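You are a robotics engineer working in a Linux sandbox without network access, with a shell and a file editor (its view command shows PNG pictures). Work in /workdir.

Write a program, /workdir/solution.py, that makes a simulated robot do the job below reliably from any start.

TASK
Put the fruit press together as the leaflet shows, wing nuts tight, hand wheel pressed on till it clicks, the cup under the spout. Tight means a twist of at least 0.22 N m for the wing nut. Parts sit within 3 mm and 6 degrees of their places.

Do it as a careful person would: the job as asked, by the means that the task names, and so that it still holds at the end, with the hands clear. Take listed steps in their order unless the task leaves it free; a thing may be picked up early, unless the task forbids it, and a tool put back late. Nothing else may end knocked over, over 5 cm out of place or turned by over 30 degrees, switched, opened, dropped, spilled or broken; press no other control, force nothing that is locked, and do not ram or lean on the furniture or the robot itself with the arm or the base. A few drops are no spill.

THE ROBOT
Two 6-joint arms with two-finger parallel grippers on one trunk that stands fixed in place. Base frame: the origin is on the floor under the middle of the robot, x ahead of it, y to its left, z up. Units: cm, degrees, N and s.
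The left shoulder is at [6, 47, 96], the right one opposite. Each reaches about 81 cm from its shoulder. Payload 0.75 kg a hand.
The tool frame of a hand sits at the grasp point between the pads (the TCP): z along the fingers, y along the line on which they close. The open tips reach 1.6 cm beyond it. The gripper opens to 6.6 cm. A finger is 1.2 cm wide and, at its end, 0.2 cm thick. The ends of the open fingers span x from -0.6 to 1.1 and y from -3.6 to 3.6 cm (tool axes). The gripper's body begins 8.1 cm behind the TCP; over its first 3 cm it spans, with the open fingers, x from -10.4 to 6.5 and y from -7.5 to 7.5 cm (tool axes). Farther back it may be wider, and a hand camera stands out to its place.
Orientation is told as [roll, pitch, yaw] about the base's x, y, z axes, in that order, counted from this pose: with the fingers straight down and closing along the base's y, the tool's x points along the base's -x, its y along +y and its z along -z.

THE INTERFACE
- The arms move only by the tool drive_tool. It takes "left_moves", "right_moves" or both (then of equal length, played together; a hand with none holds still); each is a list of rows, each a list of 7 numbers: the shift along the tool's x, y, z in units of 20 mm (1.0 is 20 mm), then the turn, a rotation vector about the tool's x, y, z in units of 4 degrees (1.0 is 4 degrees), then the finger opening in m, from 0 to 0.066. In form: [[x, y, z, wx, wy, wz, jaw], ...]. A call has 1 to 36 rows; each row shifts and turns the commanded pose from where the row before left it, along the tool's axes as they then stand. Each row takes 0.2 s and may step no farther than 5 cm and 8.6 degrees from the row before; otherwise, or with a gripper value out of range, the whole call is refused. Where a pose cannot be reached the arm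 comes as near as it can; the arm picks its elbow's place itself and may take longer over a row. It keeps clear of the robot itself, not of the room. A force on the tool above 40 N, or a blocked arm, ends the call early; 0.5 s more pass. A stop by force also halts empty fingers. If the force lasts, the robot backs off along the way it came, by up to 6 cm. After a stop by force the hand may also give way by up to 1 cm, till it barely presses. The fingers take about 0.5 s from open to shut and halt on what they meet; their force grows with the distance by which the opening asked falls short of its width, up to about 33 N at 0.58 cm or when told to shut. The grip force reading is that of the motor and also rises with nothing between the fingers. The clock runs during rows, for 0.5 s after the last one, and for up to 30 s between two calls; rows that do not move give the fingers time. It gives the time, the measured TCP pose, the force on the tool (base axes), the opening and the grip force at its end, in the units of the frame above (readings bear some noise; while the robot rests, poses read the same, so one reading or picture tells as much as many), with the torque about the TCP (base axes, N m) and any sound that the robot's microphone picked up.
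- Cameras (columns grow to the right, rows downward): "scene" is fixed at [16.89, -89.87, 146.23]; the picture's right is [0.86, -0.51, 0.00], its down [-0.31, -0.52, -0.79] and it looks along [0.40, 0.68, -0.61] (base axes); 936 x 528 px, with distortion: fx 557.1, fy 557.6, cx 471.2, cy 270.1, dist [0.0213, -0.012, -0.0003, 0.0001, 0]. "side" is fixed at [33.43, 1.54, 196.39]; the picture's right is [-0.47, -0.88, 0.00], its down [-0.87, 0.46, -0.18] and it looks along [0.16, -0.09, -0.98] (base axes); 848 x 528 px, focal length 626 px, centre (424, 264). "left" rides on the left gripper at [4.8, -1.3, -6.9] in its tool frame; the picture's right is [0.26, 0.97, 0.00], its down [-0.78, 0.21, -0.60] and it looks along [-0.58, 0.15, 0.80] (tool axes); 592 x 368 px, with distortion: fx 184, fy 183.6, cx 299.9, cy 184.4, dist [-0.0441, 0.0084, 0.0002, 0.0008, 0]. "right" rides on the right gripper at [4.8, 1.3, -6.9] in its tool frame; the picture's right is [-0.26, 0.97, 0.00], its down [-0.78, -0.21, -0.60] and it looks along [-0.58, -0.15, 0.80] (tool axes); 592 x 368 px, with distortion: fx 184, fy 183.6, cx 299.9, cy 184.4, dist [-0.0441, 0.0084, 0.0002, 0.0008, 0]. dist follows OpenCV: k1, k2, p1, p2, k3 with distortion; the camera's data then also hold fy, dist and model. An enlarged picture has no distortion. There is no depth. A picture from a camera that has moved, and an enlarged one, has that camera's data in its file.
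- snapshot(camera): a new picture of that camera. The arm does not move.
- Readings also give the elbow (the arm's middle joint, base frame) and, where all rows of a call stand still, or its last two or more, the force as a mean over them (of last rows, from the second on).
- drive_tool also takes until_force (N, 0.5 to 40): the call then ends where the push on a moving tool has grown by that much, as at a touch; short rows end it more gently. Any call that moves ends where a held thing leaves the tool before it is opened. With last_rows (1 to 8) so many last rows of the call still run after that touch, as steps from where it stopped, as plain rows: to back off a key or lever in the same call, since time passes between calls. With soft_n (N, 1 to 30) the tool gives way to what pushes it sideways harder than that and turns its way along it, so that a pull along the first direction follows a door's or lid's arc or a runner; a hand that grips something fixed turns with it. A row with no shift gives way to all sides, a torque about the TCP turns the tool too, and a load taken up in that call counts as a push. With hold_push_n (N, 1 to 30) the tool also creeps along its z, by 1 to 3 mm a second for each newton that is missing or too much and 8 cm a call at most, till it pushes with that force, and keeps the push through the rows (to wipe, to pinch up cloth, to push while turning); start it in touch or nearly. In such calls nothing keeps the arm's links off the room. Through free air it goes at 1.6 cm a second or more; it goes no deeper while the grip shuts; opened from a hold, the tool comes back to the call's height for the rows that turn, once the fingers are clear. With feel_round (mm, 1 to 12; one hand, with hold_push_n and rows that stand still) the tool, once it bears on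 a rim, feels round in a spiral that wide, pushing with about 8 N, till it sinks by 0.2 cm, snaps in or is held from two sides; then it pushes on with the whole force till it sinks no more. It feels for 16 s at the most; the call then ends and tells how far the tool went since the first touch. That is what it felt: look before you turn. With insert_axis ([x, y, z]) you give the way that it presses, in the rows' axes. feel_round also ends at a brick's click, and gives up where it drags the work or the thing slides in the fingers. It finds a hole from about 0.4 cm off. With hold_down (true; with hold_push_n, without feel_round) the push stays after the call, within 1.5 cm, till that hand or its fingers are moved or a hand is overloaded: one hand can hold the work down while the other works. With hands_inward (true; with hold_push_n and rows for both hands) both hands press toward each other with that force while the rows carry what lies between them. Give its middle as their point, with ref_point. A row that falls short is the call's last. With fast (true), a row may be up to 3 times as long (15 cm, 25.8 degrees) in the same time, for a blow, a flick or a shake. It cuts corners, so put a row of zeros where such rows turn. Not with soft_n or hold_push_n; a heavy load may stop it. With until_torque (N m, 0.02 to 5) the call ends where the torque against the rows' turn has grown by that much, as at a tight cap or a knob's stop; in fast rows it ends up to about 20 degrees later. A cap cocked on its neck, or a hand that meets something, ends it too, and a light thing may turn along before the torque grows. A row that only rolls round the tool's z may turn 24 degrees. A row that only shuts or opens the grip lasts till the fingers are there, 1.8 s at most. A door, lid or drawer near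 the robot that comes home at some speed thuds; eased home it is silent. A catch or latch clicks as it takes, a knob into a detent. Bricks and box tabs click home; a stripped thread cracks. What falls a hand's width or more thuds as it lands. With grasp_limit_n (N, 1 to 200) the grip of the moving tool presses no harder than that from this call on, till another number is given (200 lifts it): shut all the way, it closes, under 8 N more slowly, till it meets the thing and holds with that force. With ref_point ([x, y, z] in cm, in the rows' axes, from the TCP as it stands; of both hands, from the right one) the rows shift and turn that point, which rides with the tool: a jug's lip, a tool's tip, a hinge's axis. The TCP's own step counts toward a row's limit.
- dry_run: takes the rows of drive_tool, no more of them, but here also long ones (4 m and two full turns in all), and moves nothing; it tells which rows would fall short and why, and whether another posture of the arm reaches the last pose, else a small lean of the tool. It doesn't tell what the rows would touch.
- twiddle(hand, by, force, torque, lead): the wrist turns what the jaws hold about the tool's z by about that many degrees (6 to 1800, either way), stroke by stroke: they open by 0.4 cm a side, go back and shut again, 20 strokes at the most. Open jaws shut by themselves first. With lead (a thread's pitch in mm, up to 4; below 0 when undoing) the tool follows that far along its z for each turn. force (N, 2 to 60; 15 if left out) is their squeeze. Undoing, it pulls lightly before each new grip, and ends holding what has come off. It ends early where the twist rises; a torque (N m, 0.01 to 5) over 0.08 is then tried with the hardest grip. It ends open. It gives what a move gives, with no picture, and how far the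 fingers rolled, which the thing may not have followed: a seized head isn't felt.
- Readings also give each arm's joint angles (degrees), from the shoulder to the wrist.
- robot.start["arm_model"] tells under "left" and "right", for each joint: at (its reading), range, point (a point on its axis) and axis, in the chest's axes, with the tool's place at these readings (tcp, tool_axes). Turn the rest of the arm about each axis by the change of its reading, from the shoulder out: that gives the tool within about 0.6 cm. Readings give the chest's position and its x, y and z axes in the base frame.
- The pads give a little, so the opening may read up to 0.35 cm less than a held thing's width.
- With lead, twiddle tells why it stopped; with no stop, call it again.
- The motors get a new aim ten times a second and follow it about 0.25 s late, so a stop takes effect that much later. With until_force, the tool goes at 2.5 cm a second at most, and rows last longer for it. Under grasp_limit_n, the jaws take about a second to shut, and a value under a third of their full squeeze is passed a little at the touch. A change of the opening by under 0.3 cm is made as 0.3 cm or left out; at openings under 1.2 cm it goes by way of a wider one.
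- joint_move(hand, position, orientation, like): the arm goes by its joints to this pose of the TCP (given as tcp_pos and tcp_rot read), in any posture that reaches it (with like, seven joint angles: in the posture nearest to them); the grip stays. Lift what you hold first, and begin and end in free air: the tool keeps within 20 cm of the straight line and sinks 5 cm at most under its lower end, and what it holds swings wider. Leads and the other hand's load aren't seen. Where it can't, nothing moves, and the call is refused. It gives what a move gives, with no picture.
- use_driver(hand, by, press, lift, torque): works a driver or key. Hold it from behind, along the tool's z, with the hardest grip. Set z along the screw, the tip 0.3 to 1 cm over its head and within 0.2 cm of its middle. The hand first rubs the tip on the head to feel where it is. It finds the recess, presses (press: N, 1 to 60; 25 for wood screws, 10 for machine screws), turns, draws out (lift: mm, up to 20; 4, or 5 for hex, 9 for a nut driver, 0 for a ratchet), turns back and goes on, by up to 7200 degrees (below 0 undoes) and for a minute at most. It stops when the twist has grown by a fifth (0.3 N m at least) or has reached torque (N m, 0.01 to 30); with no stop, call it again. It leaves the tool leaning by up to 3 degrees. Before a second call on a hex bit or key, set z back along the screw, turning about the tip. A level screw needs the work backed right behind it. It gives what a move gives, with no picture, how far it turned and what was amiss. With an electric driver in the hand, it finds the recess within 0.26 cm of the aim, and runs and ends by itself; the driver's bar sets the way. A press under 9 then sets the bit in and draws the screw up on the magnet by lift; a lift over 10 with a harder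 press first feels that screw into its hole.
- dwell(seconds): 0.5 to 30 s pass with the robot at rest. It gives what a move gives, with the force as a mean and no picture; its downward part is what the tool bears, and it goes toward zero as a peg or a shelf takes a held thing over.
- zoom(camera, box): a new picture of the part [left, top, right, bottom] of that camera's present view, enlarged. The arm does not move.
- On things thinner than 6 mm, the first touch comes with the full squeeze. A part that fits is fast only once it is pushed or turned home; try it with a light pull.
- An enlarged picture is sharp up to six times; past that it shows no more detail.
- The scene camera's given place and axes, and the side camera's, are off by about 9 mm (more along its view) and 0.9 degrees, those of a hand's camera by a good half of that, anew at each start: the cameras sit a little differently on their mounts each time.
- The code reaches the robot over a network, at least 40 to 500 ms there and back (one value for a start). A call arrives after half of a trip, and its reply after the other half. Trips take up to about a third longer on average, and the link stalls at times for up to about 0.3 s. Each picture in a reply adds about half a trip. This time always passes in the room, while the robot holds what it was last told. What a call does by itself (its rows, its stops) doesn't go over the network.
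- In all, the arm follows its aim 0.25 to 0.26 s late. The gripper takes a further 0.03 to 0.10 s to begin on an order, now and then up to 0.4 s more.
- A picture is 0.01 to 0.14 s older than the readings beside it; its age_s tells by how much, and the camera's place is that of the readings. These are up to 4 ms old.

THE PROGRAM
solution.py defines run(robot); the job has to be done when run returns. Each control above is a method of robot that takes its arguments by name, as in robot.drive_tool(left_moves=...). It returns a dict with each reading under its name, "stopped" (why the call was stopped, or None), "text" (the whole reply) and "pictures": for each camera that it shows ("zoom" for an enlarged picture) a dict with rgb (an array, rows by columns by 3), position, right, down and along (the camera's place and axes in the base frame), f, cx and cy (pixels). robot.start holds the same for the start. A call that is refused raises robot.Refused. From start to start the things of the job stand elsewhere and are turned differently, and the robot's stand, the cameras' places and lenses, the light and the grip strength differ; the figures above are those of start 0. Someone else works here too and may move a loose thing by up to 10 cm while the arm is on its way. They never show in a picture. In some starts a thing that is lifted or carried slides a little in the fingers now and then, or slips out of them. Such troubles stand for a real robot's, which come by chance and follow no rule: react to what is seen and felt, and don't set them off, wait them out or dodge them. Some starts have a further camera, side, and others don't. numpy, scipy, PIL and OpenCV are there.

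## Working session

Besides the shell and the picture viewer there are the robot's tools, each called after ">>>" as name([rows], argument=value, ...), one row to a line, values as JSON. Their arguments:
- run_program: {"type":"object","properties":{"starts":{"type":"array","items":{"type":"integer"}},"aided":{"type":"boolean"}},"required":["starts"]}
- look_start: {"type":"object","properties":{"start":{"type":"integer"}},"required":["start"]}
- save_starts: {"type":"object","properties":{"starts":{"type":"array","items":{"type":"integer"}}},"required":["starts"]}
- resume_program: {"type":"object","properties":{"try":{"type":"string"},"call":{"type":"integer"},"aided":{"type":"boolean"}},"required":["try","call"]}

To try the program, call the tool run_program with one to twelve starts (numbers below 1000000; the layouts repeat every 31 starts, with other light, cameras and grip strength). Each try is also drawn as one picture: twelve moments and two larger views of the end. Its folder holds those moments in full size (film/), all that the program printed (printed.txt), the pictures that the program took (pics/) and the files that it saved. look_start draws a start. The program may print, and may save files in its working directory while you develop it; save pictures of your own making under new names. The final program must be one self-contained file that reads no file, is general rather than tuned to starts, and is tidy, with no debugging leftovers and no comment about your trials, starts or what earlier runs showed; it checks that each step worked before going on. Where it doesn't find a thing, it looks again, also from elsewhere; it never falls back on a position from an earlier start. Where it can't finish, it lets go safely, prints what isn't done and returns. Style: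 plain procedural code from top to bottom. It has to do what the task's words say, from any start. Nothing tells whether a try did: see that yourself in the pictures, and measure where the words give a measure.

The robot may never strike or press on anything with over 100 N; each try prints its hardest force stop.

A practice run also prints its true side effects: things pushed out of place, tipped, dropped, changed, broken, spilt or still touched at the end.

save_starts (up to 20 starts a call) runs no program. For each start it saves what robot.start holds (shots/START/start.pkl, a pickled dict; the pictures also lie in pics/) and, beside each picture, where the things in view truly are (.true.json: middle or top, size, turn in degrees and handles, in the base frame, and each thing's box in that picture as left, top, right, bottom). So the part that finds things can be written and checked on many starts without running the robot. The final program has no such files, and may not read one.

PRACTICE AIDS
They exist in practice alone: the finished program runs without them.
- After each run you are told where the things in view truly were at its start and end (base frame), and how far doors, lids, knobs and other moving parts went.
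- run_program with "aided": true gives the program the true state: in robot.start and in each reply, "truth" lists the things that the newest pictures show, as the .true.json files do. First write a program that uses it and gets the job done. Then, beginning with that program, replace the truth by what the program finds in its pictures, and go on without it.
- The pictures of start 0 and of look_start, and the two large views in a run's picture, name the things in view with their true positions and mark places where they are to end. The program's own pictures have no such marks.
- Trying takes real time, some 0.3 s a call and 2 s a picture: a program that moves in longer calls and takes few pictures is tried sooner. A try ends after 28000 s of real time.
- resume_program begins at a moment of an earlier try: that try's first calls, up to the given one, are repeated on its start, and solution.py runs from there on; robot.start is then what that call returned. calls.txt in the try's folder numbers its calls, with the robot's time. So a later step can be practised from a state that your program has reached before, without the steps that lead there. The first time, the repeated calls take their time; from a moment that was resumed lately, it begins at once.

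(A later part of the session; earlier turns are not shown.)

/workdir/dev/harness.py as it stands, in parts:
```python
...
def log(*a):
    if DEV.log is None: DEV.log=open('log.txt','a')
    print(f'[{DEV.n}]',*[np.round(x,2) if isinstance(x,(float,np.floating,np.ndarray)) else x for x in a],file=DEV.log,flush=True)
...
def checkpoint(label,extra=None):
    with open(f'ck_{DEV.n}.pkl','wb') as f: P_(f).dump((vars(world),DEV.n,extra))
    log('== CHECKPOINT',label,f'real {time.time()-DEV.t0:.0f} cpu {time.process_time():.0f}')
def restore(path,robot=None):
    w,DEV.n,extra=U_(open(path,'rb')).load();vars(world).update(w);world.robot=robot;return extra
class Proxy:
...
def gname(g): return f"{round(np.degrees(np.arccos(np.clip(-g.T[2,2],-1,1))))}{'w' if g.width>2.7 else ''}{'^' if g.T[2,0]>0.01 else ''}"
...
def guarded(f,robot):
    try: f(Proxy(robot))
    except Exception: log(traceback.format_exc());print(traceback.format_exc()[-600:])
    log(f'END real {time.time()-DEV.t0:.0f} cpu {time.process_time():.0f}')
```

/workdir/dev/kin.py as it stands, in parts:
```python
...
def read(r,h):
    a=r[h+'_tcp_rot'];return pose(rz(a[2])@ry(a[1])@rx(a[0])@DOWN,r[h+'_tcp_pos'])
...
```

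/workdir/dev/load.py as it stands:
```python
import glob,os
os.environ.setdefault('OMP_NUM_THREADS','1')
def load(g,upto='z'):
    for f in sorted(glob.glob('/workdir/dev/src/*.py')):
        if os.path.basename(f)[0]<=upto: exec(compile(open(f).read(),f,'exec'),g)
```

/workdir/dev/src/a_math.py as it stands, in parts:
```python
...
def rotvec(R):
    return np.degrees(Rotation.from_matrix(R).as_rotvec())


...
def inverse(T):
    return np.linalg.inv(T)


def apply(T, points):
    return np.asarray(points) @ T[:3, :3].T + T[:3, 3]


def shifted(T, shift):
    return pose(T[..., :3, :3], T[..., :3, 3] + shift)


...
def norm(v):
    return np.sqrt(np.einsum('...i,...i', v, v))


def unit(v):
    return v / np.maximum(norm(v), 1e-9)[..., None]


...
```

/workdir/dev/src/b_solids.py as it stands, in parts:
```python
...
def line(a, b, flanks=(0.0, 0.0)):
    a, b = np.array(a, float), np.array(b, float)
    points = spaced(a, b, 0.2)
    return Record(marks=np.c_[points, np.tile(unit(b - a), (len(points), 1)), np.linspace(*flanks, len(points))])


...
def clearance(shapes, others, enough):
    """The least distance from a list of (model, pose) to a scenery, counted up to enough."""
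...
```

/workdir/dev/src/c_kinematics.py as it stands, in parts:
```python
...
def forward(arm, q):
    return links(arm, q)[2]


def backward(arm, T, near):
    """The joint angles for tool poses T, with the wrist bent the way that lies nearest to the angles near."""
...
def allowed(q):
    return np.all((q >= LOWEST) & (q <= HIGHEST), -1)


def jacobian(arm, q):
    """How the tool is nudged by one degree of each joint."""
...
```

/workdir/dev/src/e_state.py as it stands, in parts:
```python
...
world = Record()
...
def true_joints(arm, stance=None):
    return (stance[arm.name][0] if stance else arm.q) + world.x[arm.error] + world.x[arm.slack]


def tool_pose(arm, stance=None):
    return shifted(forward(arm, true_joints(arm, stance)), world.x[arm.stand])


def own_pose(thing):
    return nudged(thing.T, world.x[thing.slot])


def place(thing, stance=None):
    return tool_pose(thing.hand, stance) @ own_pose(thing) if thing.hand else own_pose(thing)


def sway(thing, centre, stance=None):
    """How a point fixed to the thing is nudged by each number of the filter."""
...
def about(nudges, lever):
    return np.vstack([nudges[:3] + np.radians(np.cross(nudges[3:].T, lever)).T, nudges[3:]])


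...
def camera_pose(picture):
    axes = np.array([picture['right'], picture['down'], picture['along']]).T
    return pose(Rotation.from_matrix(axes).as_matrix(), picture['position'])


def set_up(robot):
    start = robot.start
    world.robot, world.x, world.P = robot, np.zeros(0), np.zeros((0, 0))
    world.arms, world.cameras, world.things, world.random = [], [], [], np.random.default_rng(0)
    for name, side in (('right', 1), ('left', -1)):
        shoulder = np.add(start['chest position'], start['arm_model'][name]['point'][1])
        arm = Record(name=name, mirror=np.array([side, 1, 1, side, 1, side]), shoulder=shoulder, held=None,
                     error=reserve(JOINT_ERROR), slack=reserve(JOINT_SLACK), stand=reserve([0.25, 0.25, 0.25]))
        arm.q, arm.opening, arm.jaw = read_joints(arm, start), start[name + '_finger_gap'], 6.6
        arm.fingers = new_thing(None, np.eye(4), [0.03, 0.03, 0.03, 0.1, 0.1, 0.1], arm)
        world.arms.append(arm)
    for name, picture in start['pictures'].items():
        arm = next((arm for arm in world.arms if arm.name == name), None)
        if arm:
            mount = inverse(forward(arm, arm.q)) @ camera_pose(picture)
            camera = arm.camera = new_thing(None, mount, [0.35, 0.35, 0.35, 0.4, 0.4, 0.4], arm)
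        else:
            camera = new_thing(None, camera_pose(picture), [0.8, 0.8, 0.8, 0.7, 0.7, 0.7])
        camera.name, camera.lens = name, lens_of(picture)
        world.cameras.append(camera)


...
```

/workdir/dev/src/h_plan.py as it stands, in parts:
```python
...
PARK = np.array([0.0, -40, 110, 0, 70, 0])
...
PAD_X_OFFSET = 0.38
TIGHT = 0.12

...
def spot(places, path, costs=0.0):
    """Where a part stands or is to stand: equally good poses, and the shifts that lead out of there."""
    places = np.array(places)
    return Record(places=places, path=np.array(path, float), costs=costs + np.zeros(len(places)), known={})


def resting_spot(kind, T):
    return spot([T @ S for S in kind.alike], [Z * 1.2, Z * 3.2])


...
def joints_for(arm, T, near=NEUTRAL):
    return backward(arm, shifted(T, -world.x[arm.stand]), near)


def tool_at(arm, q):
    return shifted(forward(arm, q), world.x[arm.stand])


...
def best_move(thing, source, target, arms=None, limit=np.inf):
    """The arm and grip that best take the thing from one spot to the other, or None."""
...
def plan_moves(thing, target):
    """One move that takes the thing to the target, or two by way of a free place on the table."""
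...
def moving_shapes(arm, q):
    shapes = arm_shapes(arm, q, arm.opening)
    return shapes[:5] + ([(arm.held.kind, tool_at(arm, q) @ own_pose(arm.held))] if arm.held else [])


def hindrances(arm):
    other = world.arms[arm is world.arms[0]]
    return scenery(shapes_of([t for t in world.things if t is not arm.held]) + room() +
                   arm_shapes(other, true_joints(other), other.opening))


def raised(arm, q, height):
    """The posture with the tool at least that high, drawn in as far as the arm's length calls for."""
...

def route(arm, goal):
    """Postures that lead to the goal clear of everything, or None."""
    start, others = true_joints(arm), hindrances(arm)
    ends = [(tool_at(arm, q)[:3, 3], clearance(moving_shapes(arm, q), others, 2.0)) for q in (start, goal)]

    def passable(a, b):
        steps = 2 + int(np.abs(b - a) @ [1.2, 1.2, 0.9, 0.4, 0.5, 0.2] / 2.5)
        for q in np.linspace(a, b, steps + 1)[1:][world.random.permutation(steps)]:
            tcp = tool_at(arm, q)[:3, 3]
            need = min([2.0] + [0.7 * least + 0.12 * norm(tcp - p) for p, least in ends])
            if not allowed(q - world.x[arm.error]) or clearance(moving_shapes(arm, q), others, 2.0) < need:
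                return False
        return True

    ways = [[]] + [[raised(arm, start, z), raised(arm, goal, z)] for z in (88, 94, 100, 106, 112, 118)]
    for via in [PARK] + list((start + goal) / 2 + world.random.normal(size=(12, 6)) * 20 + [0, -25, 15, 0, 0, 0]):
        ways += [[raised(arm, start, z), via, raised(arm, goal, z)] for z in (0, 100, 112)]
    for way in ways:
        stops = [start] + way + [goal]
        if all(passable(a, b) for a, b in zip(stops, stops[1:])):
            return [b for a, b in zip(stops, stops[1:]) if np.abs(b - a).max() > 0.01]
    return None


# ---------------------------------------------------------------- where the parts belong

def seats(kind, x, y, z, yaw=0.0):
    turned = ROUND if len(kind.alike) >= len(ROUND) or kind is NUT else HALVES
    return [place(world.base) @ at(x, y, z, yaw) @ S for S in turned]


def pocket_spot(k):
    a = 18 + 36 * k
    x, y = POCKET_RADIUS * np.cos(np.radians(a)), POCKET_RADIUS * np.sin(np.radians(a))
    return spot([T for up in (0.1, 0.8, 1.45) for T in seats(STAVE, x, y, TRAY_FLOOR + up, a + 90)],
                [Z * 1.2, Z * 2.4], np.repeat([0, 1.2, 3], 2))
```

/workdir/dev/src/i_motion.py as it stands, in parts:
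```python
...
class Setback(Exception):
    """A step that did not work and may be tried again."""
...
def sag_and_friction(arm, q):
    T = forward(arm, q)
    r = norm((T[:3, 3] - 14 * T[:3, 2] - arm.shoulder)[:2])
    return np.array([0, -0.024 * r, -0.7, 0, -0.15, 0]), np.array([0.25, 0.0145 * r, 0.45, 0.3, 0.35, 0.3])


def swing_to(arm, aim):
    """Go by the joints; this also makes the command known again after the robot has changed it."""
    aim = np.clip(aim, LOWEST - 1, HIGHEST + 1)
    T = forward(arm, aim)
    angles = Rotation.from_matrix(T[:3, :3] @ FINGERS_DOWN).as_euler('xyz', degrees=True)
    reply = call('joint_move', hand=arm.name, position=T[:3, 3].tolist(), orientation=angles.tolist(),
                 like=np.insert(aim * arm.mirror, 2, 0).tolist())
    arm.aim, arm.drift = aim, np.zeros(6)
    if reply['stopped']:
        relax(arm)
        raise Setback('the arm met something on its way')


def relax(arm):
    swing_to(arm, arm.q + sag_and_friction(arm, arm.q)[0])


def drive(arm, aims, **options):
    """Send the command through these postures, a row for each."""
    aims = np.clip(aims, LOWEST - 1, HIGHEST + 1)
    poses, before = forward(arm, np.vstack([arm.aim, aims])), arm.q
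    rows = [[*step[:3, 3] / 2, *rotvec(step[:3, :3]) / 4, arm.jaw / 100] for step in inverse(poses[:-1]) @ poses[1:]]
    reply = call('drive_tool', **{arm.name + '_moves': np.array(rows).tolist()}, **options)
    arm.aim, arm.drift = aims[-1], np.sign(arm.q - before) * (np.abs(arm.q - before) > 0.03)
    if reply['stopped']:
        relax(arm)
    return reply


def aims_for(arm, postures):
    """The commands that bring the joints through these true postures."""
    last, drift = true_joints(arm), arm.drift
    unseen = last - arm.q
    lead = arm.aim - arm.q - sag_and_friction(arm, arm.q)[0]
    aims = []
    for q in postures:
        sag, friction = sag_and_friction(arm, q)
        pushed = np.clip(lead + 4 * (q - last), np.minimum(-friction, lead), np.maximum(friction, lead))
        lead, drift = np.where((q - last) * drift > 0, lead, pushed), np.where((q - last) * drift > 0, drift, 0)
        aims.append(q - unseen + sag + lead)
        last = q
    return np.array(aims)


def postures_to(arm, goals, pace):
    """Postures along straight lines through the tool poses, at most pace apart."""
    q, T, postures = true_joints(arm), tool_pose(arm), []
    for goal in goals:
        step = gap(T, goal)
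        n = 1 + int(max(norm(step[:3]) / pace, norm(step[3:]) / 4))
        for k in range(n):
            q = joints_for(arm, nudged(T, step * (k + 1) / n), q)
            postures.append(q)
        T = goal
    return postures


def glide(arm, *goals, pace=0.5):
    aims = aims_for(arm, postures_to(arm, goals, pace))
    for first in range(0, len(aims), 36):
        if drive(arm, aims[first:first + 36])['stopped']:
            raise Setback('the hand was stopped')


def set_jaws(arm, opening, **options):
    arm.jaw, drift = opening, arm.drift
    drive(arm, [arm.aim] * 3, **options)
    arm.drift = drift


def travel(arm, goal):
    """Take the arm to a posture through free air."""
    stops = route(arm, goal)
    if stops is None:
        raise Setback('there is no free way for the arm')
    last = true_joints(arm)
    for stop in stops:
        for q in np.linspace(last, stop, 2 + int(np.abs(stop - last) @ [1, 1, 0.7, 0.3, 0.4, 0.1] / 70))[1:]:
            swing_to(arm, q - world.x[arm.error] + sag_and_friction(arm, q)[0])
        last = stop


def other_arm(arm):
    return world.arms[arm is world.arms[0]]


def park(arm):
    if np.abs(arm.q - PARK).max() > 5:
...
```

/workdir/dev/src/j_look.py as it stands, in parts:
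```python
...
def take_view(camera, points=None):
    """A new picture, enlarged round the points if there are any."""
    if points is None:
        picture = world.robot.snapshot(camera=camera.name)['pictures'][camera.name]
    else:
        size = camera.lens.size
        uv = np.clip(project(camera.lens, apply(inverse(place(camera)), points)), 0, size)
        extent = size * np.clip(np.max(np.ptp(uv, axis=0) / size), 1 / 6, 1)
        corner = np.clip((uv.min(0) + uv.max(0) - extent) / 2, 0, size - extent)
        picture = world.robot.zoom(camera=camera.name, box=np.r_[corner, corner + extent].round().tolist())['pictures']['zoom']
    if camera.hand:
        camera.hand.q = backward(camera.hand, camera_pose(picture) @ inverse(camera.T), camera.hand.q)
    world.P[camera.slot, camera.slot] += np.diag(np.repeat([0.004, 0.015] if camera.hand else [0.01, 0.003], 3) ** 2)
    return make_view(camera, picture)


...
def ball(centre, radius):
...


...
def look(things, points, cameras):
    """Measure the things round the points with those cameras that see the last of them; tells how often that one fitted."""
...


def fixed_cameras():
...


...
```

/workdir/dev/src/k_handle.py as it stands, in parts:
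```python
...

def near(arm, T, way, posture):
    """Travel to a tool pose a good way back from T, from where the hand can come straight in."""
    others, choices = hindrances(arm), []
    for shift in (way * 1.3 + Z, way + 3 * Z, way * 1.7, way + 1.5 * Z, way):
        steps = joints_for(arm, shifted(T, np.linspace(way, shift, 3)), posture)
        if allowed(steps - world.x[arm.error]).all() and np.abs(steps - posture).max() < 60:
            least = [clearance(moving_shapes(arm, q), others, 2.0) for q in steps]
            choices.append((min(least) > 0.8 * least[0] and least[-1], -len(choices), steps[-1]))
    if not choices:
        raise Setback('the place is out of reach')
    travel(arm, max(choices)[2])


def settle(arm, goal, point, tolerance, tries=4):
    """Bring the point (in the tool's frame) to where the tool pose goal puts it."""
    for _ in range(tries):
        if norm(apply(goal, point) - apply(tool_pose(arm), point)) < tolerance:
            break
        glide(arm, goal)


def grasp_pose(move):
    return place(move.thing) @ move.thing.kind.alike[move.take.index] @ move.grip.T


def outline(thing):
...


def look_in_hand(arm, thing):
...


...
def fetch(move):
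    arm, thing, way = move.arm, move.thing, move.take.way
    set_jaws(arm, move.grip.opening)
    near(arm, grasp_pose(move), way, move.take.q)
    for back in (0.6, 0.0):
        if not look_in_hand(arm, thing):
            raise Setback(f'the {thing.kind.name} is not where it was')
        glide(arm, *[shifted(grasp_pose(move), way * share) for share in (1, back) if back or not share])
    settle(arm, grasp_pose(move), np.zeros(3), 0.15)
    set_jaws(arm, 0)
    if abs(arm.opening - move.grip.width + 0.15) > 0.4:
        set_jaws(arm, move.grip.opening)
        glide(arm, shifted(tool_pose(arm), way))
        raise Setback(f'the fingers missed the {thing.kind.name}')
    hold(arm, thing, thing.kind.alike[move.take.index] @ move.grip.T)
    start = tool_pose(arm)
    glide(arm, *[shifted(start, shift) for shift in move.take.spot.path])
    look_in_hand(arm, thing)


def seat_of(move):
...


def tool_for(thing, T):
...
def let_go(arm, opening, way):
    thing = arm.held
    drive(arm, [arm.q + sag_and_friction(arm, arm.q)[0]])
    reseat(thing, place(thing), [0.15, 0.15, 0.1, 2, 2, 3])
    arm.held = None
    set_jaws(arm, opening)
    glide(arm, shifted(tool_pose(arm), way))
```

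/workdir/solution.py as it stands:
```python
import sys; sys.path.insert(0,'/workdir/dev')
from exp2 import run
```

```bash
cd /workdir/dev; python - <<'EOF'
s=open('src/j_look.py').read()
s=s.replace("""    if camera.hand:
        camera.hand.q = backward(camera.hand, camera_pose(picture) @ inverse(camera.T), camera.hand.q)
""","")
open('src/j_look.py','w').write(s)
s=open('src/i_motion.py').read()
a=s.index("def aims_for");b=s.index("def postures_to")
s=s[:a]+'''def aims_for(arm, postures):
    """The commands that bring the joints through these true postures."""
    last = true_joints(arm)
    unseen, aims = last - arm.q - arm.bias, []
    lead = arm.aim - arm.q - arm.bias - sag_and_friction(arm, arm.q)[0]
    for q in postures:
        sag, friction = sag_and_friction(arm, q)
        lead = np.clip(lead + 4 * (q - last), -friction, friction)
        aims.append(q - unseen + sag + lead)
        last = q
    return np.array(aims)


def run_up(arm, goal, way):
    """Draw back along way and come to the goal afresh, so that every joint's friction acts the same each time."""
    q = joints_for(arm, goal, true_joints(arm))
    back = joints_for(arm, shifted(goal, way), q) - q
    back = np.where(back < 0, -1, 1) * np.maximum(np.abs(back), 0.2)
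    sag, friction = sag_and_friction(arm, q)
    aim, lead = q - true_joints(arm) + arm.q + sag + arm.bias, -np.sign(back) * friction
    drive(arm, [aim + back * share - lead for share in (0.7, 1, 1)] + [aim + back * share + lead for share in np.linspace(1, 0, 6)])


def learn(arm, miss, point):
    """Correct the commands for a miss of that point of the hand."""
    J = about(jacobian(arm, arm.q), point - tool_pose(arm)[:3, 3]) * np.array([[5], [5], [5], [1], [1], [1]])
    arm.bias = np.clip(arm.bias + np.linalg.solve(J.T @ J + 0.05 * np.eye(6), J.T @ (miss * [5, 5, 5, 1, 1, 1])), -3, 3)


def rest(arm):
    drive(arm, [arm.q + sag_and_friction(arm, arm.q)[0] + arm.bias] * 2)


'''+s[b:]
s=s.replace("arm.aim, arm.drift = aim, np.zeros(6)","arm.aim = aim")
s=s.replace("poses, before = forward(arm, np.vstack([arm.aim, aims])), arm.q","poses = forward(arm, np.vstack([arm.aim, aims]))")
s=s.replace("arm.aim, arm.drift = aims[-1], np.sign(arm.q - before) * (np.abs(arm.q - before) > 0.03)","arm.aim = aims[-1]")
s=s.replace("""    arm.jaw, drift = opening, arm.drift
    drive(arm, [arm.aim] * 3, **options)
    arm.drift = drift
""","""    arm.jaw = opening
    drive(arm, [arm.q + sag_and_friction(arm, arm.q)[0] + arm.bias] * 3, **options)
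""")
s=s.replace("""    last = true_joints(arm)
    for stop in stops:""","""    last, arm.bias = true_joints(arm), np.zeros(6)
    for stop in stops:""")
open('src/i_motion.py','w').write(s)
s=open('src/e_state.py').read()
s=s.replace("held=None,\n","held=None, bias=np.zeros(6),\n")
open('src/e_state.py','w').write(s)
s=open('harness.py').read()
s=s.replace("world.robot=robot;return extra","world.robot=robot;[vars(a).setdefault('bias',np.zeros(6)) for a in world.arms];return extra")
open('harness.py','w').write(s)
s=open('src/k_handle.py').read()
s=s.replace("""    drive(arm, [arm.q + sag_and_friction(arm, arm.q)[0]])
""","""    rest(arm)
""")
a=s.index("def settle");b=s.index("def grasp_pose")
s=s[:a]+'''def settle(arm, goal, point, way, tolerance):
    """Come along way until the point (in the tool's frame) lies where the tool pose goal puts it."""
    for _ in range(5):
        run_up(arm, goal, way)
        miss = gap(tool_pose(arm) @ at(*point), goal @ at(*point))
        learn(arm, 0.85 * miss, apply(goal, point))
        if norm(miss[:3]) < tolerance:
            break


'''+s[b:]
s=s.replace("""    for back in (0.6, 0.0):
        if not look_in_hand(arm, thing):
            raise Setback(f'the {thing.kind.name} is not where it was')
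        glide(arm, *[shifted(grasp_pose(move), way * share) for share in (1, back) if back or not share])
    settle(arm, grasp_pose(move), np.zeros(3), 0.15)
""","""    for shares in ((1, 0.6), (0.2,)):
        if not look_in_hand(arm, thing):
            raise Setback(f'the {thing.kind.name} is not where it was')
        glide(arm, *[shifted(grasp_pose(move), way * share) for share in shares])
    settle(arm, grasp_pose(move), np.zeros(3), way * 0.15, 0.2)
""")
open('src/k_handle.py','w').write(s)
EOF
cat > exp3.py <<'EOF'
from harness import *
def sig(thing,p):
    J=(sway(thing,p)-sway(world.base,p))[:3];return np.sqrt(np.diag(J@world.P@J.T))*10
def insert(move,entry):
    arm,thing=move.arm,move.thing
    rel=inverse(place(world.base))@seat_of(move) if not hasattr(move,'rel') else move.rel;seat=lambda up=0: shifted(place(world.base)@rel,Z*up)
    err=lambda: apply(inverse(seat()),place(thing)[:3,3])*10
    foot=lambda: own_pose(thing)[:3,3]
    near(arm,tool_for(thing,seat()),Z*(entry+1.5),move.put.q)
    pts=lambda: np.vstack([outline(thing),ball(seat(entry)[:3,3],4)])
    look([world.base,thing],pts(),[arm.camera]);log('far',err(),sig(thing,place(thing)[:3,3]))
    glide(arm,tool_for(thing,seat(entry+1.2)));settle(arm,tool_for(thing,seat(entry+.6)),foot(),Z*.8,.3);rest(arm)
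    look([world.base,thing],pts(),[arm.camera]+fixed_cameras());log('looked',err(),sig(thing,place(thing)[:3,3]))
    settle(arm,tool_for(thing,seat(entry+.4)),foot(),Z*.8,.15);log('settled',err(),arm.bias)
    for k in range(9):
        run_up(arm,tool_for(thing,seat(entry-.6)),Z*1.2);e=err();log('peck',e-[0,0,10*entry])
        if e[2]<10*entry-2.5: break
        if k%3==2: look([world.base,thing],pts(),[arm.camera]+fixed_cameras());log('looked',err()-[0,0,10*entry])
        miss=gap(place(thing),seat());miss[2:]=0;learn(arm,.8*miss,place(thing)[:3,3])
    else: return False
    glide(arm,tool_for(thing,seat(-0.4)));log('down',err(),rotvec(seat()[:3,:3].T@place(thing)[:3,:3]))
    return err()[2]<3
def do(thing,target,entry,ms=None):
    ms=ms or plan_moves(thing,target);log('PLAN',thing.kind.name,[(m.arm.name,gname(m.grip),round(float(m.cost),1),int(m.put.index)) for m in ms])
    for m in ms:
        park(other_arm(m.arm));fetch(m);log('held',m.arm.opening,gap(inverse(m.thing.kind.alike[m.take.index]@m.grip.T),own_pose(thing)))
        checkpoint('held',m)
        e=entry-(seat_of(m)[2,3]-m.put.spot.places[0][2,3]) if m is ms[-1] else 0
        ok=insert(m,e);log('RESULT',ok)
        let_go(m.arm,m.grip.opening,m.put.way);look([world.base,thing],outline(thing),[m.arm.camera]);log('left at',apply(inverse(place(world.base)),place(thing)[:3,3]))
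    thing.seated=True;checkpoint('done')
def main(robot):
    restore(SRC,robot);DEV.fits=False
    t=[t for t in world.things if t.kind is STRAINER][0]
    do(t,spot(seats(STRAINER,0,0,TRAY_FLOOR+.1),[Z*1.2,Z*2.6]),1.82)
    for k in POCKETS:
        tg=pocket_spot(k)
        P=[best_move(t,resting_spot(STAVE,place(t)),tg) for t in world.things if t.kind is STAVE and not t.seated];P=[p for p in P if p]
        if not P: log('no plan',k);continue
        m=min(P,key=lambda m:m.cost);log('pocket',k);do(m.thing,tg,1.82,[m])
SRC='/workdir/runs/018_start24/ck_24.pkl';POCKETS=[9,0,8,1,2,7,3,6,4,5]
def run(robot): guarded(main,robot)
EOF
sed -i 's/exp2/exp3/' ../solution.py; python -c "import exp3"
```

```text
(no output)
```

>>> resume_program(try="018_start24", call=24, aided=true)

```text
start 24: the program ran to its end; ended at 107 s after 49 calls; force stops 0; side effects: fp stave0 is still touched; picture: runs/021_start24/film.png
truly, at the start (base frame, cm): oak stave middle [46.8, 39.7, 79.3], turned -73.0 degrees; oak stave middle [48.3, 34.7, 79.3], turned -73.0 degrees; oak stave middle [49.9, 29.7, 79.3], turned -73.0 degrees; oak stave middle [51.4, 24.8, 79.3], turned -73.0 degrees; oak stave middle [52.9, 19.8, 79.3], turned -73.0 degrees; oak stave middle [42.9, -15.0, 79.3], turned -92.0 degrees; oak stave middle [42.7, -20.1, 79.3], turned -92.0 degrees; oak stave middle [42.5, -25.3, 79.3], turned -92.0 degrees; oak stave middle [42.3, -30.5, 79.3], turned -92.0 degrees; oak stave middle [42.1, -35.7, 79.3], turned -92.0 degrees; post sleeve middle [30.8, 30.0, 77.0], turned 165.0 degrees; post sleeve middle [29.5, 10.4, 77.0], turned -160.0 degrees; strainer disc middle [36.3, 45.8, 75.5], turned 2.0 degrees; basket hoop middle [56.7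, -22.2, 74.7], turned -113.0 degrees; press yoke middle [67.0, 37.6, 79.3], turned -68.0 degrees; enamel juice cup middle [33.4, 22.0, 75.9], turned 28.0 degrees
truly, at the end (base frame, cm): oak stave middle [57.3, 21.6, 104.9], turned -99.0 degrees; oak stave middle [48.2, 34.7, 79.3], turned -72.0 degrees; oak stave middle [49.8, 29.7, 79.3], turned -72.0 degrees; oak stave middle [51.4, 24.7, 79.3], turned -72.0 degrees; oak stave middle [52.9, 19.8, 79.3], turned -72.0 degrees; oak stave middle [42.9, -15.0, 79.3], turned -92.0 degrees; oak stave middle [42.7, -20.1, 79.3], turned -92.0 degrees; oak stave middle [42.5, -25.3, 79.3], turned -92.0 degrees; oak stave middle [42.3, -30.5, 79.3], turned -92.0 degrees; oak stave middle [42.1, -35.7, 79.3], turned -92.0 degrees; post sleeve middle [30.8, 30.0, 77.0], turned 165.0 degrees; post sleeve middle [29.5, 10.4, 77.0], turned -160.0 degrees; strainer disc middle [50.0, 0.0, 81.1], turned -3.0 degrees; basket hoop middle [56.7, -22.2, 74.7], turned -113.0 degrees; press yoke middle [67.0, 37.6, 79.3], turned -68.0 degrees; enamel juice cup middle [33.4, 22.0, 75.9], turned 28.0 degrees
hand=arm.name, position=T[:3, 3].tolist(), orientation=angles.tolist(),
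                 like=np.insert(aim * arm.mirror, 2, 0).tolist())
  File "/workdir/dev/src/i_motion.py", line 11, in call
    reply = getattr(world.robot, control)(**arguments)
  File "/workdir/dev/harness.py", line 28, in f
    try: r=getattr(s._r,k)(**a)
           ~~~~~~~~~~~~~~~^^^^^
           ~~~~~~~~~~~~^^
Refused: it found no way there; nothing moved
```

```bash
cd /workdir/runs/; cut -c1-250 021*/log.txt
```

```text
[24] PLAN strainer [('left', '42', 1.5, 29)]
[36] held 1.48 [ 0.13  0.03 -0.21 -0.1  -0.33  0.09]
[36] == CHECKPOINT held real 22 cpu 1
[44] far [-3.32 -3.43 70.02] [0.17 0.15 0.13]
[49] looked [-0.04 -0.59 23.67] [0.07 0.06 0.08]
[50] settled [-0.13 -0.53 22.48] [-0.06 -0.04 -0.01 -0.04  0.34  0.27]
[51] peck [ 0.24 -0.29 -5.88]
[52] down [-0.1  -0.75  1.34] [-0.2  -0.42 -0.06]
[52] RESULT True
[56] left at [-0.01  0.04  5.7 ]
[56] == CHECKPOINT done real 64 cpu 2
[56] pocket 9
[56] PLAN stave [('left', '50w', 3.7, 1)]
[70] held 2.66 [ 0.14  0.08 -0.16  0.01  1.88  0.84]
[70] == CHECKPOINT held real 89 cpu 4
[72] REFUSED joint_move it found no way there; nothing moved
[72] Traceback (most recent call last):
  File "/workdir/dev/harness.py", line 66, in guarded
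    try: f(Proxy(robot))
         ~^^^^^^^^^^^^^^
  File "/workdir/dev/exp3.py", line 40, in main
    m=min(P,key=lambda m:m.cost);log('pocket',k);do(m.thing,tg,1.82,[m])
                                                 ~~^^^^^^^^^^^^^^^^^^^^^
  File "/workdir/dev/exp3.py", line 29, in do
    ok=insert(m,e);log('RESULT',ok)
  File "/workdir/dev/exp3.py", line 9, in insert
    near(arm,tool_for(thing,seat()),Z*(entry+1.5),move.put.q)
    ~~~~^^^^^^^^^^^^^^^^^^^^^^^^^^^^^^^^^^^^^^^^^^^^^^^^^^^^^
  File "/workdir/dev/src/k_handle.py", line 15, in near
    travel(arm, max(choices)[2])
    ~~~~~~^^^^^^^^^^^^^^^^^^^^^^
  File "/workdir/dev/src/i_motion.py", line 120, in travel
    swing_to(arm, q - world.x[arm.error] + sag_and_friction(arm, q)[0])
    ~~~~~~~~^^^^^^^^^^^^^^^^^^^^^^^^^^^^^^^^^^^^^^^^^^^^^^^^^^^^^^^^^^^
  File "/workdir/dev/src/i_motion.py", line 30, in swing_to
    reply = call('joint_move', hand=arm.name, position=T[:3, 3].tolist(), orientation=angles.tolist(),
                 like=np.insert(aim * arm.mirror, 2, 0).tolist())
  File "/workdir/dev/src/i_motion.py", line 11, in call
    reply = getattr(world.robot, control)(**arguments)
  File "/workdir/dev/harness.py", line 28, in f
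    try: r=getattr(s._r,k)(**a)
           ~~~~~~~~~~~~~~~^^^^^
           ~~~~~~~~~~~~^^
Refused: it found no way there; nothing moved

[72] END real 95 cpu 4
```

```bash
cd /workdir/dev; python - <<'EOF'
from harness import *
m=restore('/workdir/runs/021_start24/ck_70.pkl');arm=m.arm;thing=m.thing
import harness
def sw(arm,aim): print(aim,forward(arm,aim)[:3,3]);arm.q=aim
harness.swing_to=sw
print(arm.q,m.put.q)
near(arm,tool_for(thing,seat_of(m)),Z*3.3,m.put.q)
st=pickle.load(open('/workdir/shots/24/start.pkl','rb'));print(st['arm_model']['left']['range'])
EOF
```

```text
[-23.99  12.32 132.99 -79.48 -29.03  43.11] [-51.1   51.59  54.87  43.92  36.86 -60.03]
[ -23.99   -6.98  122.73 -121.72  -34.4    93.26] [ 47.85  38.87 100.96]
[-30.76   5.83 103.04 -82.75 -13.11  57.18] [ 56.36  22.24 109.77]
[-37.54  18.7   83.36 -43.78   8.18  21.11] [ 55.14   6.75 110.08]
[-44.32  31.63  63.68  -4.81  29.47 -14.97] [ 53.41  -0.45 104.27]
[-51.09  44.59  43.99  34.17  50.76 -51.04] [ 55.6   -0.64 101.42]
[-51.09  46.47  52.45  40.8   42.66 -60.28] [55.83 -0.68 95.28]
[[-175.0, 175.0], [-104.0, 70.0], [0.0, 0.0], [2.0, 178.0], [-175.0, 175.0], [-105.0, 126.0], [-175.0, 175.0]]
```

```bash
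cd /workdir/dev; python - <<'EOF'
s=open('src/i_motion.py').read()
a=s.index("def glide");b=s.index("def set_jaws")
s=s[:a]+'''def follow(arm, postures):
    aims = aims_for(arm, postures)
    for some in np.array_split(aims, 1 + (len(aims) - 1) // 36):
        if drive(arm, some)['stopped']:
            raise Setback('the arm met something on its way')


def glide(arm, *goals, pace=0.5):
    follow(arm, postures_to(arm, goals, pace))


'''+s[b:]
a=s.index("def travel");b=s.index("def other_arm")
s=s[:a]+'''def sweep(arm, stops):
    """Go through the postures by the joints, easing into and out of each."""
    postures = [true_joints(arm)]
    for stop in stops:
        path = np.linspace(postures[-1], stop, 41)
        steps = np.array([gap(A, B) for A, B in zip(forward(arm, path[:-1]), forward(arm, path[1:]))])
        length = np.r_[0, np.cumsum(np.max([norm(steps[:, :3]) / 4.2, norm(steps[:, 3:]) / 7.2, np.abs(np.diff(path, axis=0)).max(1) / 12], 0))]
        n = int(length[-1]) + 3
        shares = np.cumsum(np.minimum(np.minimum(np.arange(n), np.arange(n)[::-1]) * 0.4 + 0.3, 1))
        postures += [path[0] + (stop - path[0]) * np.interp(s / shares[-1] * length[-1], length, np.linspace(0, 1, 41)) for s in shares]
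    arm.bias = np.zeros(6)
    follow(arm, postures[1:])
    if np.abs(true_joints(arm) - stops[-1]).max() > 20:
        relax(arm)
        raise Setback('the arm took another posture')


def travel(arm, goal):
    """Take the arm to a posture through free air."""
    stops = route(arm, goal)
    if stops is None:
        raise Setback('there is no free way for the arm')
    if stops:
        sweep(arm, stops)


'''+s[b:]
open('src/i_motion.py','w').write(s)
EOF
cat > /tmp/ed.py <<'EOF'
s=open('/workdir/dev/exp3.py').read()
s=s.replace("""    t=[t for t in world.things if t.kind is STRAINER][0]
    do(t,spot(seats(STRAINER,0,0,TRAY_FLOOR+.1),[Z*1.2,Z*2.6]),1.82)
""","").replace("018_start24/ck_24","021_start24/ck_56")
open('/workdir/dev/exp3.py','w').write(s)
EOF
python /tmp/ed.py
```

```text
(no output)
```

>>> resume_program(try="021_start24", call=56, aided=true)

```text
start 24: the program ran to its end; ended at 159 s after 39 calls; force stops 0; side effects: fp stave9 is still touched; picture: runs/022_start24/film.png
truly, at the start (base frame, cm): oak stave middle [46.8, 39.7, 79.3], turned -73.0 degrees; oak stave middle [48.3, 34.7, 79.3], turned -73.0 degrees; oak stave middle [49.9, 29.7, 79.3], turned -73.0 degrees; oak stave middle [51.4, 24.8, 79.3], turned -73.0 degrees; oak stave middle [52.9, 19.8, 79.3], turned -73.0 degrees; oak stave middle [42.9, -15.0, 79.3], turned -92.0 degrees; oak stave middle [42.7, -20.1, 79.3], turned -92.0 degrees; oak stave middle [42.5, -25.3, 79.3], turned -92.0 degrees; oak stave middle [42.3, -30.5, 79.3], turned -92.0 degrees; oak stave middle [42.1, -35.7, 79.3], turned -92.0 degrees; post sleeve middle [30.8, 30.0, 77.0], turned 165.0 degrees; post sleeve middle [29.5, 10.4, 77.0], turned -160.0 degrees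; strainer disc middle [36.3, 45.8, 75.5], turned 2.0 degrees; basket hoop middle [56.7, -22.2, 74.7], turned -113.0 degrees; press yoke middle [67.0, 37.6, 79.3], turned -68.0 degrees; enamel juice cup middle [33.4, 22.0, 75.9], turned 28.0 degrees
truly, at the end (base frame, cm): oak stave middle [55.3, -1.7, 84.1], turned -109.0 degrees; oak stave middle [48.2, 34.7, 79.3], turned -73.0 degrees; oak stave middle [49.8, 29.7, 79.3], turned -72.0 degrees; oak stave middle [51.4, 24.7, 79.3], turned -72.0 degrees; oak stave middle [52.9, 19.8, 79.3], turned -72.0 degrees; oak stave middle [42.8, -14.9, 79.3], turned -92.0 degrees; oak stave middle [42.6, -20.1, 79.3], turned -92.0 degrees; oak stave middle [42.4, -25.3, 79.3], turned -92.0 degrees; oak stave middle [42.2, -30.5, 79.3], turned -92.0 degrees; oak stave middle [42.0, -35.7, 82.4], turned -92.0 degrees; post sleeve middle [30.8, 30.0, 77.0], turned 165.0 degrees; post sleeve middle [29.5, 10.4, 77.0], turned -160.0 degrees; strainer disc middle [50.0, 0.0, 81.1], turned -3.0 degrees; basket hoop middle [56.7, -22.2, 74.7], turned -113.0 degrees; press yoke middle [67.0, 37.6, 79.3], turned -68.0 degrees; enamel juice cup middle [33.4, 22.0, 75.9], turned 28.0 degrees
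                                    ~~^^^^^^^^^^^^^^^^^^^^^
  File "/workdir/dev/exp3.py", line 29, in do
    ok=insert(m,e);log('RESULT',ok)
  File "/workdir/dev/exp3.py", line 9, in insert
    near(arm,tool_for(thing,seat()),Z*(entry+1.5),move.put.q)
    ~~~~^^^^^^^^^^^^^^^^^^^^^^^^^^^^^^^^^^^^^^^^^^^^^^^^^^^^^
  File "/workdir/dev/src/k_handle.py", line 15, in near
    travel(arm, max(choices)[2])
    ~~~~~~^^^^^^^^^^^^^^^^^^^^^^
  File "/workdir/dev/src/i_motion.py", line 137, in travel
    raise Setback('there is no free way for the arm')
harness.Setback: there is no free way for the arm
```

```bash
cd /workdir/runs/; cut -c1-250 022*/log.txt | grep -v "CHECKPOINT held"
```

```text
[56] pocket 9
[56] PLAN stave [('left', '50w', 3.7, 1)]
[67] held 2.66 [ 0.1  -0.05 -0.06  0.33  0.95 -0.21]
[69] far [ 0.94 -0.33 52.72] [0.52 0.5  0.6 ]
[74] looked [ 0.59  0.87 23.37] [0.13 0.09 0.13]
[77] settled [-0.22  0.03 20.86] [-0.24 -0.05 -0.1  -0.02  0.5   0.17]
[78] peck [ 0.28  0.07 -6.42]
[79] down [ 0.08  0.4  -1.34] [ 0.04  0.04 -0.11]
[79] RESULT True
[83] left at [ 5.25 -1.72  5.57]
[83] == CHECKPOINT done real 116 cpu 3
[83] pocket 0
[83] PLAN stave [('right', '50w', 8.2, 5)]
[95] held 2.66 [-0.06  0.03  0.08 -0.03 -1.19  0.41]
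[95] Traceback (most recent call last):
  File "/workdir/dev/harness.py", line 66, in guarded
    try: f(Proxy(robot))
         ~^^^^^^^^^^^^^^
  File "/workdir/dev/exp3.py", line 38, in main
    m=min(P,key=lambda m:m.cost);log('pocket',k);do(m.thing,tg,1.82,[m])
                                                 ~~^^^^^^^^^^^^^^^^^^^^^
  File "/workdir/dev/exp3.py", line 29, in do
    ok=insert(m,e);log('RESULT',ok)
  File "/workdir/dev/exp3.py", line 9, in insert
    near(arm,tool_for(thing,seat()),Z*(entry+1.5),move.put.q)
    ~~~~^^^^^^^^^^^^^^^^^^^^^^^^^^^^^^^^^^^^^^^^^^^^^^^^^^^^^
  File "/workdir/dev/src/k_handle.py", line 15, in near
    travel(arm, max(choices)[2])
    ~~~~~~^^^^^^^^^^^^^^^^^^^^^^
  File "/workdir/dev/src/i_motion.py", line 137, in travel
    raise Setback('there is no free way for the arm')
harness.Setback: there is no free way for the arm

[95] END real 146 cpu 10
```

```bash
cd /workdir/dev; python - <<'EOF'
from harness import *
m=restore('/workdir/runs/022_start24/ck_95.pkl');arm=m.arm;thing=m.thing
import harness
def tr(arm,goal):
    print(true_joints(arm),goal);others=hindrances(arm)
    for z in (0,88,94,100,106,112):
        for q0 in (true_joints(arm),goal):
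            q=raised(arm,q0,z);print(z,q,tool_at(arm,q)[:3,3],allowed(q),[round(clearance([s],others,5),1) for s in moving_shapes(arm,q)])
harness.travel=tr
near(arm,tool_for(thing,seat_of(m)),Z*(1.82-1.35+1.5),m.put.q)
EOF
```

```text
[ 30.48   3.21 144.08  66.76 -28.32 -40.13] [ 51.43  48.86  51.55 -38.23  42.71  53.31]
0 [ 30.48   3.21 144.08  66.76 -28.32 -40.13] [ 42.08 -35.73  87.44] True [np.float64(2.5), 5, 5, 5, 5, np.float64(1.3)]
0 [ 51.43  48.86  51.55 -38.23  42.71  53.31] [55.5   1.61 92.53] True [np.float64(2.0), np.float64(1.9), 5, 5, 5, np.float64(0.5)]
88 [ 30.48   2.02 143.86  69.22 -27.79 -42.91] [ 42.08 -35.73  88.  ] True [np.float64(2.7), 5, 5, 5, 5, np.float64(1.8)]
88 [ 51.43  48.86  51.55 -38.23  42.71  53.31] [55.5   1.61 92.53] True [np.float64(2.0), np.float64(1.9), 5, 5, 5, np.float64(0.5)]
94 [ 30.48  -9.07 139.93  99.06 -26.19 -76.2 ] [ 42.08 -35.73  94.  ] True [5, 5, 5, 5, 5, np.float64(2.8)]
94 [ 51.43  48.17  50.02 -36.81  44.47  51.35] [55.5   1.61 94.  ] True [np.float64(3.3), np.float64(3.0), 5, 5, 5, np.float64(0.5)]
100 [  30.48  -16.75  133.51  123.28  -31.42 -103.7 ] [ 42.08 -35.73 100.  ] True [5, 5, 5, 5, 5, 5]
100 [ 51.43  47.15  40.42 -31.58  53.27  43.44] [ 55.5    1.61 100.  ] True [5, 5, 5, 5, 5, np.float64(1.8)]
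106 [  30.48  -21.17  125.03  137.12  -39.83 -120.64] [ 42.08 -35.73 106.  ] True [5, 5, 5, 5, 5, 5]
106 [ 51.43  41.39  39.53 -29.32  59.01  39.37] [ 54.19  -0.03 106.  ] True [5, 5, 5, 5, 5, 5]
112 [  30.48  -22.8   114.75  144.8   -49.12 -131.34] [ 42.08 -35.73 112.  ] True [5, 5, 5, 5, 5, 5]
112 [ 51.43  34.99  39.26 -27.62  64.88  35.77] [ 52.34  -2.35 112.  ] True [5, 5, 5, 5, 5, 5]
```

```bash
cd /workdir/dev; python - <<'EOF'
s=open('src/h_plan.py').read()
a=s.index("def route");b=s.index("# ---------------------------------------------------------------- where the parts belong")
s=s[:a]+'''def open_air(arm, start, others):
    """The nearest posture well clear of everything that the tool can go to in a straight line."""
    T, least = tool_at(arm, start), clearance(moving_shapes(arm, start), others, ROOMY)
    inward = unit((arm.shoulder - T[:3, 3]) * [1, 1, 0])
    ways = [Z, -T[:3, 2], Z - T[:3, 2], 3 * Z + inward, Z + inward] + [apply(at(yaw=a), inward + Z / 2) for a in range(0, 360, 40)]
    best, cost = start, 12 * (ROOMY - least)
    for way in ways:
        q, worst = start, least
        for length in np.arange(1.0, min(cost, 14)):
            last, q = q, joints_for(arm, shifted(T, unit(way) * length), q)
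            room = clearance(moving_shapes(arm, q), others, ROOMY)
            worst = min(worst, room)
            if not allowed(q - world.x[arm.error]) or np.abs(q - last).max() > 25 or worst < min(least - 0.15, 0.5):
                break
            if length + 12 * (ROOMY - room) + 8 * (least - worst) < cost:
                best, cost = q, length + 12 * (ROOMY - room) + 8 * (least - worst)
    return best


def route(arm, start, goal, others):
    """Postures that lead from start to goal clear of everything, or None."""
    ends = [(tool_at(arm, q)[:3, 3], clearance(moving_shapes(arm, q), others, 2.0)) for q in (start, goal)]

    def passable(a, b, margin):
        steps = 2 + int(np.abs(b - a) @ [1.2, 1.2, 0.9, 0.4, 0.5, 0.2] / 2.5)
        for q in np.linspace(a, b, steps + 1)[1:][world.random.permutation(steps)]:
            tcp = tool_at(arm, q)[:3, 3]
            need = min([margin] + [least - 0.4 + 0.06 * margin * norm(tcp - p) for p, least in ends])
            if not allowed(q - world.x[arm.error]) or clearance(moving_shapes(arm, q), others, margin) < need:
                return False
        return True

    ways = [[]] + [[raised(arm, start, z), raised(arm, goal, z)] for z in (88, 94, 100, 106, 112, 118)]
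    for via in [PARK] + list((start + goal) / 2 + world.random.normal(size=(12, 6)) * 20 + [0, -25, 15, 0, 0, 0]):
        ways += [[raised(arm, start, z), via, raised(arm, goal, z)] for z in (0, 100, 112)]
    for margin in (2.5, 1.2):
        for way in ways:
            stops = [start] + way + [goal]
            if all(passable(a, b, margin) for a, b in zip(stops, stops[1:])):
                return [b for a, b in zip(stops, stops[1:]) if np.abs(b - a).max() > 0.01]
    return None


'''+s[b:]
s=s.replace("TIGHT = 0.12","TIGHT, ROOMY = 0.12, 1.8")
open('src/h_plan.py','w').write(s)
s=open('src/i_motion.py').read()
a=s.index("def travel");b=s.index("def other_arm")
s=s[:a]+'''def travel(arm, goal):
    """Take the arm out into the open, and on to the open air next to the goal."""
    others = hindrances(arm)
    start = open_air(arm, true_joints(arm), others)
    stops = route(arm, start, open_air(arm, goal, others), others)
    if stops is None:
        raise Setback('there is no free way for the arm')
    if np.abs(start - true_joints(arm)).max() > 0.01:
        glide(arm, tool_at(arm, start), pace=0.8)
    if stops:
        sweep(arm, stops)


'''+s[b:]
open('src/i_motion.py','w').write(s)
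s=open('src/k_handle.py').read()
a=s.index("def near");b=s.index("def settle")
s=s[:a]+'''def near(arm, T, way, posture):
    travel(arm, joints_for(arm, shifted(T, way), posture))


'''+s[b:]
open('src/k_handle.py','w').write(s)
s=open('exp3.py').read()
s=s.replace("021_start24/ck_56","022_start24/ck_83").replace("[9,0,8","[0,8")
s=s.replace("glide(arm,tool_for(thing,seat(entry+1.2)));settle","glide(arm,tool_for(thing,seat(entry+1.5)));settle")
open('exp3.py','w').write(s)
EOF
```

```text
(no output)
```

>>> resume_program(try="022_start24", call=83, aided=true)

```text
start 24: the program ran to its end; ended at 600 s after 235 calls; force stops 0; side effects: none; picture: runs/023_start24/film.png
truly, at the start (base frame, cm): oak stave middle [46.8, 39.7, 79.3], turned -73.0 degrees; oak stave middle [48.3, 34.7, 79.3], turned -73.0 degrees; oak stave middle [49.9, 29.7, 79.3], turned -73.0 degrees; oak stave middle [51.4, 24.8, 79.3], turned -73.0 degrees; oak stave middle [52.9, 19.8, 79.3], turned -73.0 degrees; oak stave middle [42.9, -15.0, 79.3], turned -92.0 degrees; oak stave middle [42.7, -20.1, 79.3], turned -92.0 degrees; oak stave middle [42.5, -25.3, 79.3], turned -92.0 degrees; oak stave middle [42.3, -30.5, 79.3], turned -92.0 degrees; oak stave middle [42.1, -35.7, 79.3], turned -92.0 degrees; post sleeve middle [30.8, 30.0, 77.0], turned 165.0 degrees; post sleeve middle [29.5, 10.4, 77.0], turned -160.0 degrees; strainer disc middle [36.3, 45.8, 75.5], turned 2.0 degrees; basket hoop middle [56.7, -22.2, 74.7], turned -113.0 degrees; press yoke middle [67.0, 37.6, 79.3], turned -68.0 degrees; enamel juice cup middle [33.4, 22.0, 75.9], turned 28.0 degrees
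truly, at the end (base frame, cm): oak stave middle [55.4, -1.7, 84.1], turned -108.0 degrees; oak stave middle [44.6, -1.7, 84.1], turned -72.0 degrees; oak stave middle [50.0, 5.6, 84.1], turned -180.0 degrees; oak stave middle [53.3, -4.5, 84.1], turned -144.0 degrees; oak stave middle [46.7, -4.5, 84.1], turned -36.0 degrees; oak stave middle [46.7, 4.5, 84.1], turned -143.0 degrees; oak stave middle [44.7, 1.7, 84.1], turned -109.0 degrees; oak stave middle [50.0, -5.6, 84.1], turned -1.0 degrees; oak stave middle [42.1, -30.5, 79.3], turned -92.0 degrees; oak stave middle [55.3, 1.7, 84.1], turned -72.0 degrees; post sleeve middle [30.8, 30.0, 77.0], turned 165.0 degrees; post sleeve middle [29.5, 10.4, 77.0], turned -160.0 degrees; strainer disc middle [50.0, 0.0, 81.1], turned -3.0 degrees; basket hoop middle [56.7, -22.2, 74.7], turned -113.0 degrees; press yoke middle [67.0, 37.6, 79.3], turned -68.0 degrees; enamel juice cup middle [33.4, 22.0, 75.9], turned 28.0 degrees
```

```bash
cd /workdir/runs/; cut -c1-250 023*/log.txt | grep -v "CHECKPOINT held"
```

```text
[83] pocket 0
[83] PLAN stave [('right', '50w', 8.2, 5)]
[95] held 2.66 [-0.06  0.04 -0.08 -0.32 -0.42  0.24]
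[99] far [ 15.58 -11.38  25.61] [0.63 0.59 0.62]
[104] looked [ 2.07  0.45 10.64] [0.11 0.1  0.14]
[105] settled [ 0.03 -0.38  8.75] [-0.04  0.05 -0.05 -0.2   0.38  0.24]
[106] peck [-0.25 -0.62 -5.24]
[107] down [-0.3  -0.57 -0.96] [-0.04 -0.23 -0.17]
[107] RESULT True
[111] left at [5.3  1.7  6.81]
[111] == CHECKPOINT done real 128 cpu 7
[111] pocket 8
[111] PLAN stave [('left', '42w', 8.3, 5)]
[123] held 2.66 [-0.12  0.08  0.07 -0.73 -0.29 -0.03]
[126] far [ 13.42 -11.33  28.75] [0.15 0.16 0.21]
[132] looked [-1.48 -1.49  8.17] [0.1  0.1  0.12]
[133] settled [-0.39  0.56  9.17] [-0.11 -0.22  0.41 -0.12  0.04 -0.07]
[134] peck [-0.27  1.35 -4.29]
[135] down [ 0.61  1.47 -3.86] [ 0.38 -0.16  0.09]
[135] RESULT True
[139] left at [ 3.18 -4.39  6.46]
[139] == CHECKPOINT done real 196 cpu 10
[139] no plan 1
[139] pocket 2
[139] PLAN stave [('left', '42^', 2.6, 1)]
[151] held 0.89 [ 0.06  0.01 -0.15 -0.71 -0.02  0.66]
[154] far [ 0.24  1.29 44.03] [0.95 0.52 0.5 ]
[159] looked [ 1.79  0.54 24.6 ] [0.25 0.29 0.3 ]
[160] settled [-0.75  0.02 22.08] [-0.1  -0.04  0.11 -0.21  0.26  0.4 ]
[161] peck [-1.77 -0.07 -3.82]
[162] down [-2.05  0.62  2.94] [ 0.17  0.42 -0.44]
[162] RESULT True
[166] left at [0.   5.62 5.85]
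[166] == CHECKPOINT done real 269 cpu 16
[166] pocket 7
[166] PLAN stave [('right', '42^', 2.5, 0)]
[179] held 0.89 [ 0.   -0.01  0.17  0.2  -0.03 -0.39]
[182] far [ 14.26 -11.98  41.21] [1.   0.46 0.58]
[187] looked [-0.5  -0.72 23.01] [0.2  0.19 0.25]
[188] settled [-0.06  0.25 21.63] [ 0.06  0.01 -0.05 -0.19  0.6   0.07]
[189] peck [-0.92 -0.47  0.01]
[190] peck [-1.44 -0.96 -0.  ]
[191] peck [ 0.79  0.82 -5.99]
[192] down [-0.13  0.82  1.31] [-0.11  0.23 -0.08]
[192] RESULT True
[196] left at [-0.   -5.64  5.61]
[196] == CHECKPOINT done real 346 cpu 19
[196] pocket 3
[196] PLAN stave [('right', '33', 2.1, 1)]
[207] held 0.89 [ 0.14 -0.02  0.04 -0.6   3.19  0.42]
[210] far [-12.53  -3.01  46.12] [0.24 0.16 0.25]
[215] looked [-0.34  1.93 21.46] [0.22 0.14 0.21]
[217] settled [ 0.47 -0.18 22.92] [-0.02 -0.24  0.43 -0.21  0.23  0.32]
[218] peck [ 1.65  0.8  -3.33]
[219] down [ 2.3   0.19 -0.99] [-0.03 -0.56  0.05]
[219] RESULT True
[223] left at [-3.21  4.51  5.59]
[223] == CHECKPOINT done real 410 cpu 23
[223] pocket 6
[223] PLAN stave [('left', '33', 1.7, 0)]
[236] held 0.89 [-0.17 -0.05  0.16  0.56  0.19 -0.23]
[239] far [-13.15   1.59  47.18] [0.23 0.16 0.28]
[244] looked [ 1.1   1.63 24.79] [0.15 0.12 0.17]
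[247] settled [ 0.05 -0.13 22.17] [ 0.01 -0.16  0.3  -0.38  0.11  0.15]
[248] peck [ 1.02 -0.61 -2.5 ]
[249] peck [-0.45 -0.45 -2.33]
[250] peck [ 1.76 -0.68 -0.98]
[252] looked [ 1.38 -0.64 -1.19]
[253] peck [1.75 2.25 1.19]
[254] peck [-0.47 -1.   -2.69]
[255] down [-0.22 -0.8   0.75] [-0.12 -0.56 -0.18]
[255] RESULT True
[259] left at [-3.44 -4.39  5.68]
[259] == CHECKPOINT done real 500 cpu 26
[259] pocket 4
[259] PLAN stave [('right', '24', 1.6, 1)]
[271] held 0.89 [ 0.16  0.03  0.18 -1.01  2.57 -0.52]
[274] far [-11.6    8.99  41.17] [0.21 0.33 0.39]
[281] looked [ 0.04 -0.57 22.3 ] [0.13 0.16 0.23]
[282] settled [ 0.46  0.26 22.31] [-0.24 -0.67  1.08 -0.37 -0.21  0.16]
[283] peck [ 1.37  0.58 -4.28]
[284] down [ 1.95  0.5  -1.55] [ 0.14 -0.34 -0.12]
[284] RESULT True
[288] left at [-5.29  1.71  5.59]
[288] == CHECKPOINT done real 568 cpu 28
[288] pocket 5
[288] PLAN stave [('left', '24', 1.8, 0)]
[301] held 0.89 [ 0.04 -0.05  0.15  0.38  1.07  0.61]
[304] far [  5.34 -26.78  46.54] [0.24 0.43 0.36]
[310] looked [ 0.8   2.33 23.77] [0.1  0.13 0.16]
[312] settled [ 0.59  0.68 22.66] [-0.09 -0.16  0.2  -0.13  0.15 -0.17]
[313] peck [ 0.89 -0.14 -2.83]
[314] down [ 2.65 -0.85 -0.73] [ 0.06 -0.46 -0.12]
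[314] RESULT True
[318] left at [-5.33 -1.86  5.49]
[318] == CHECKPOINT done real 638 cpu 30
[318] END real 638 cpu 30
```

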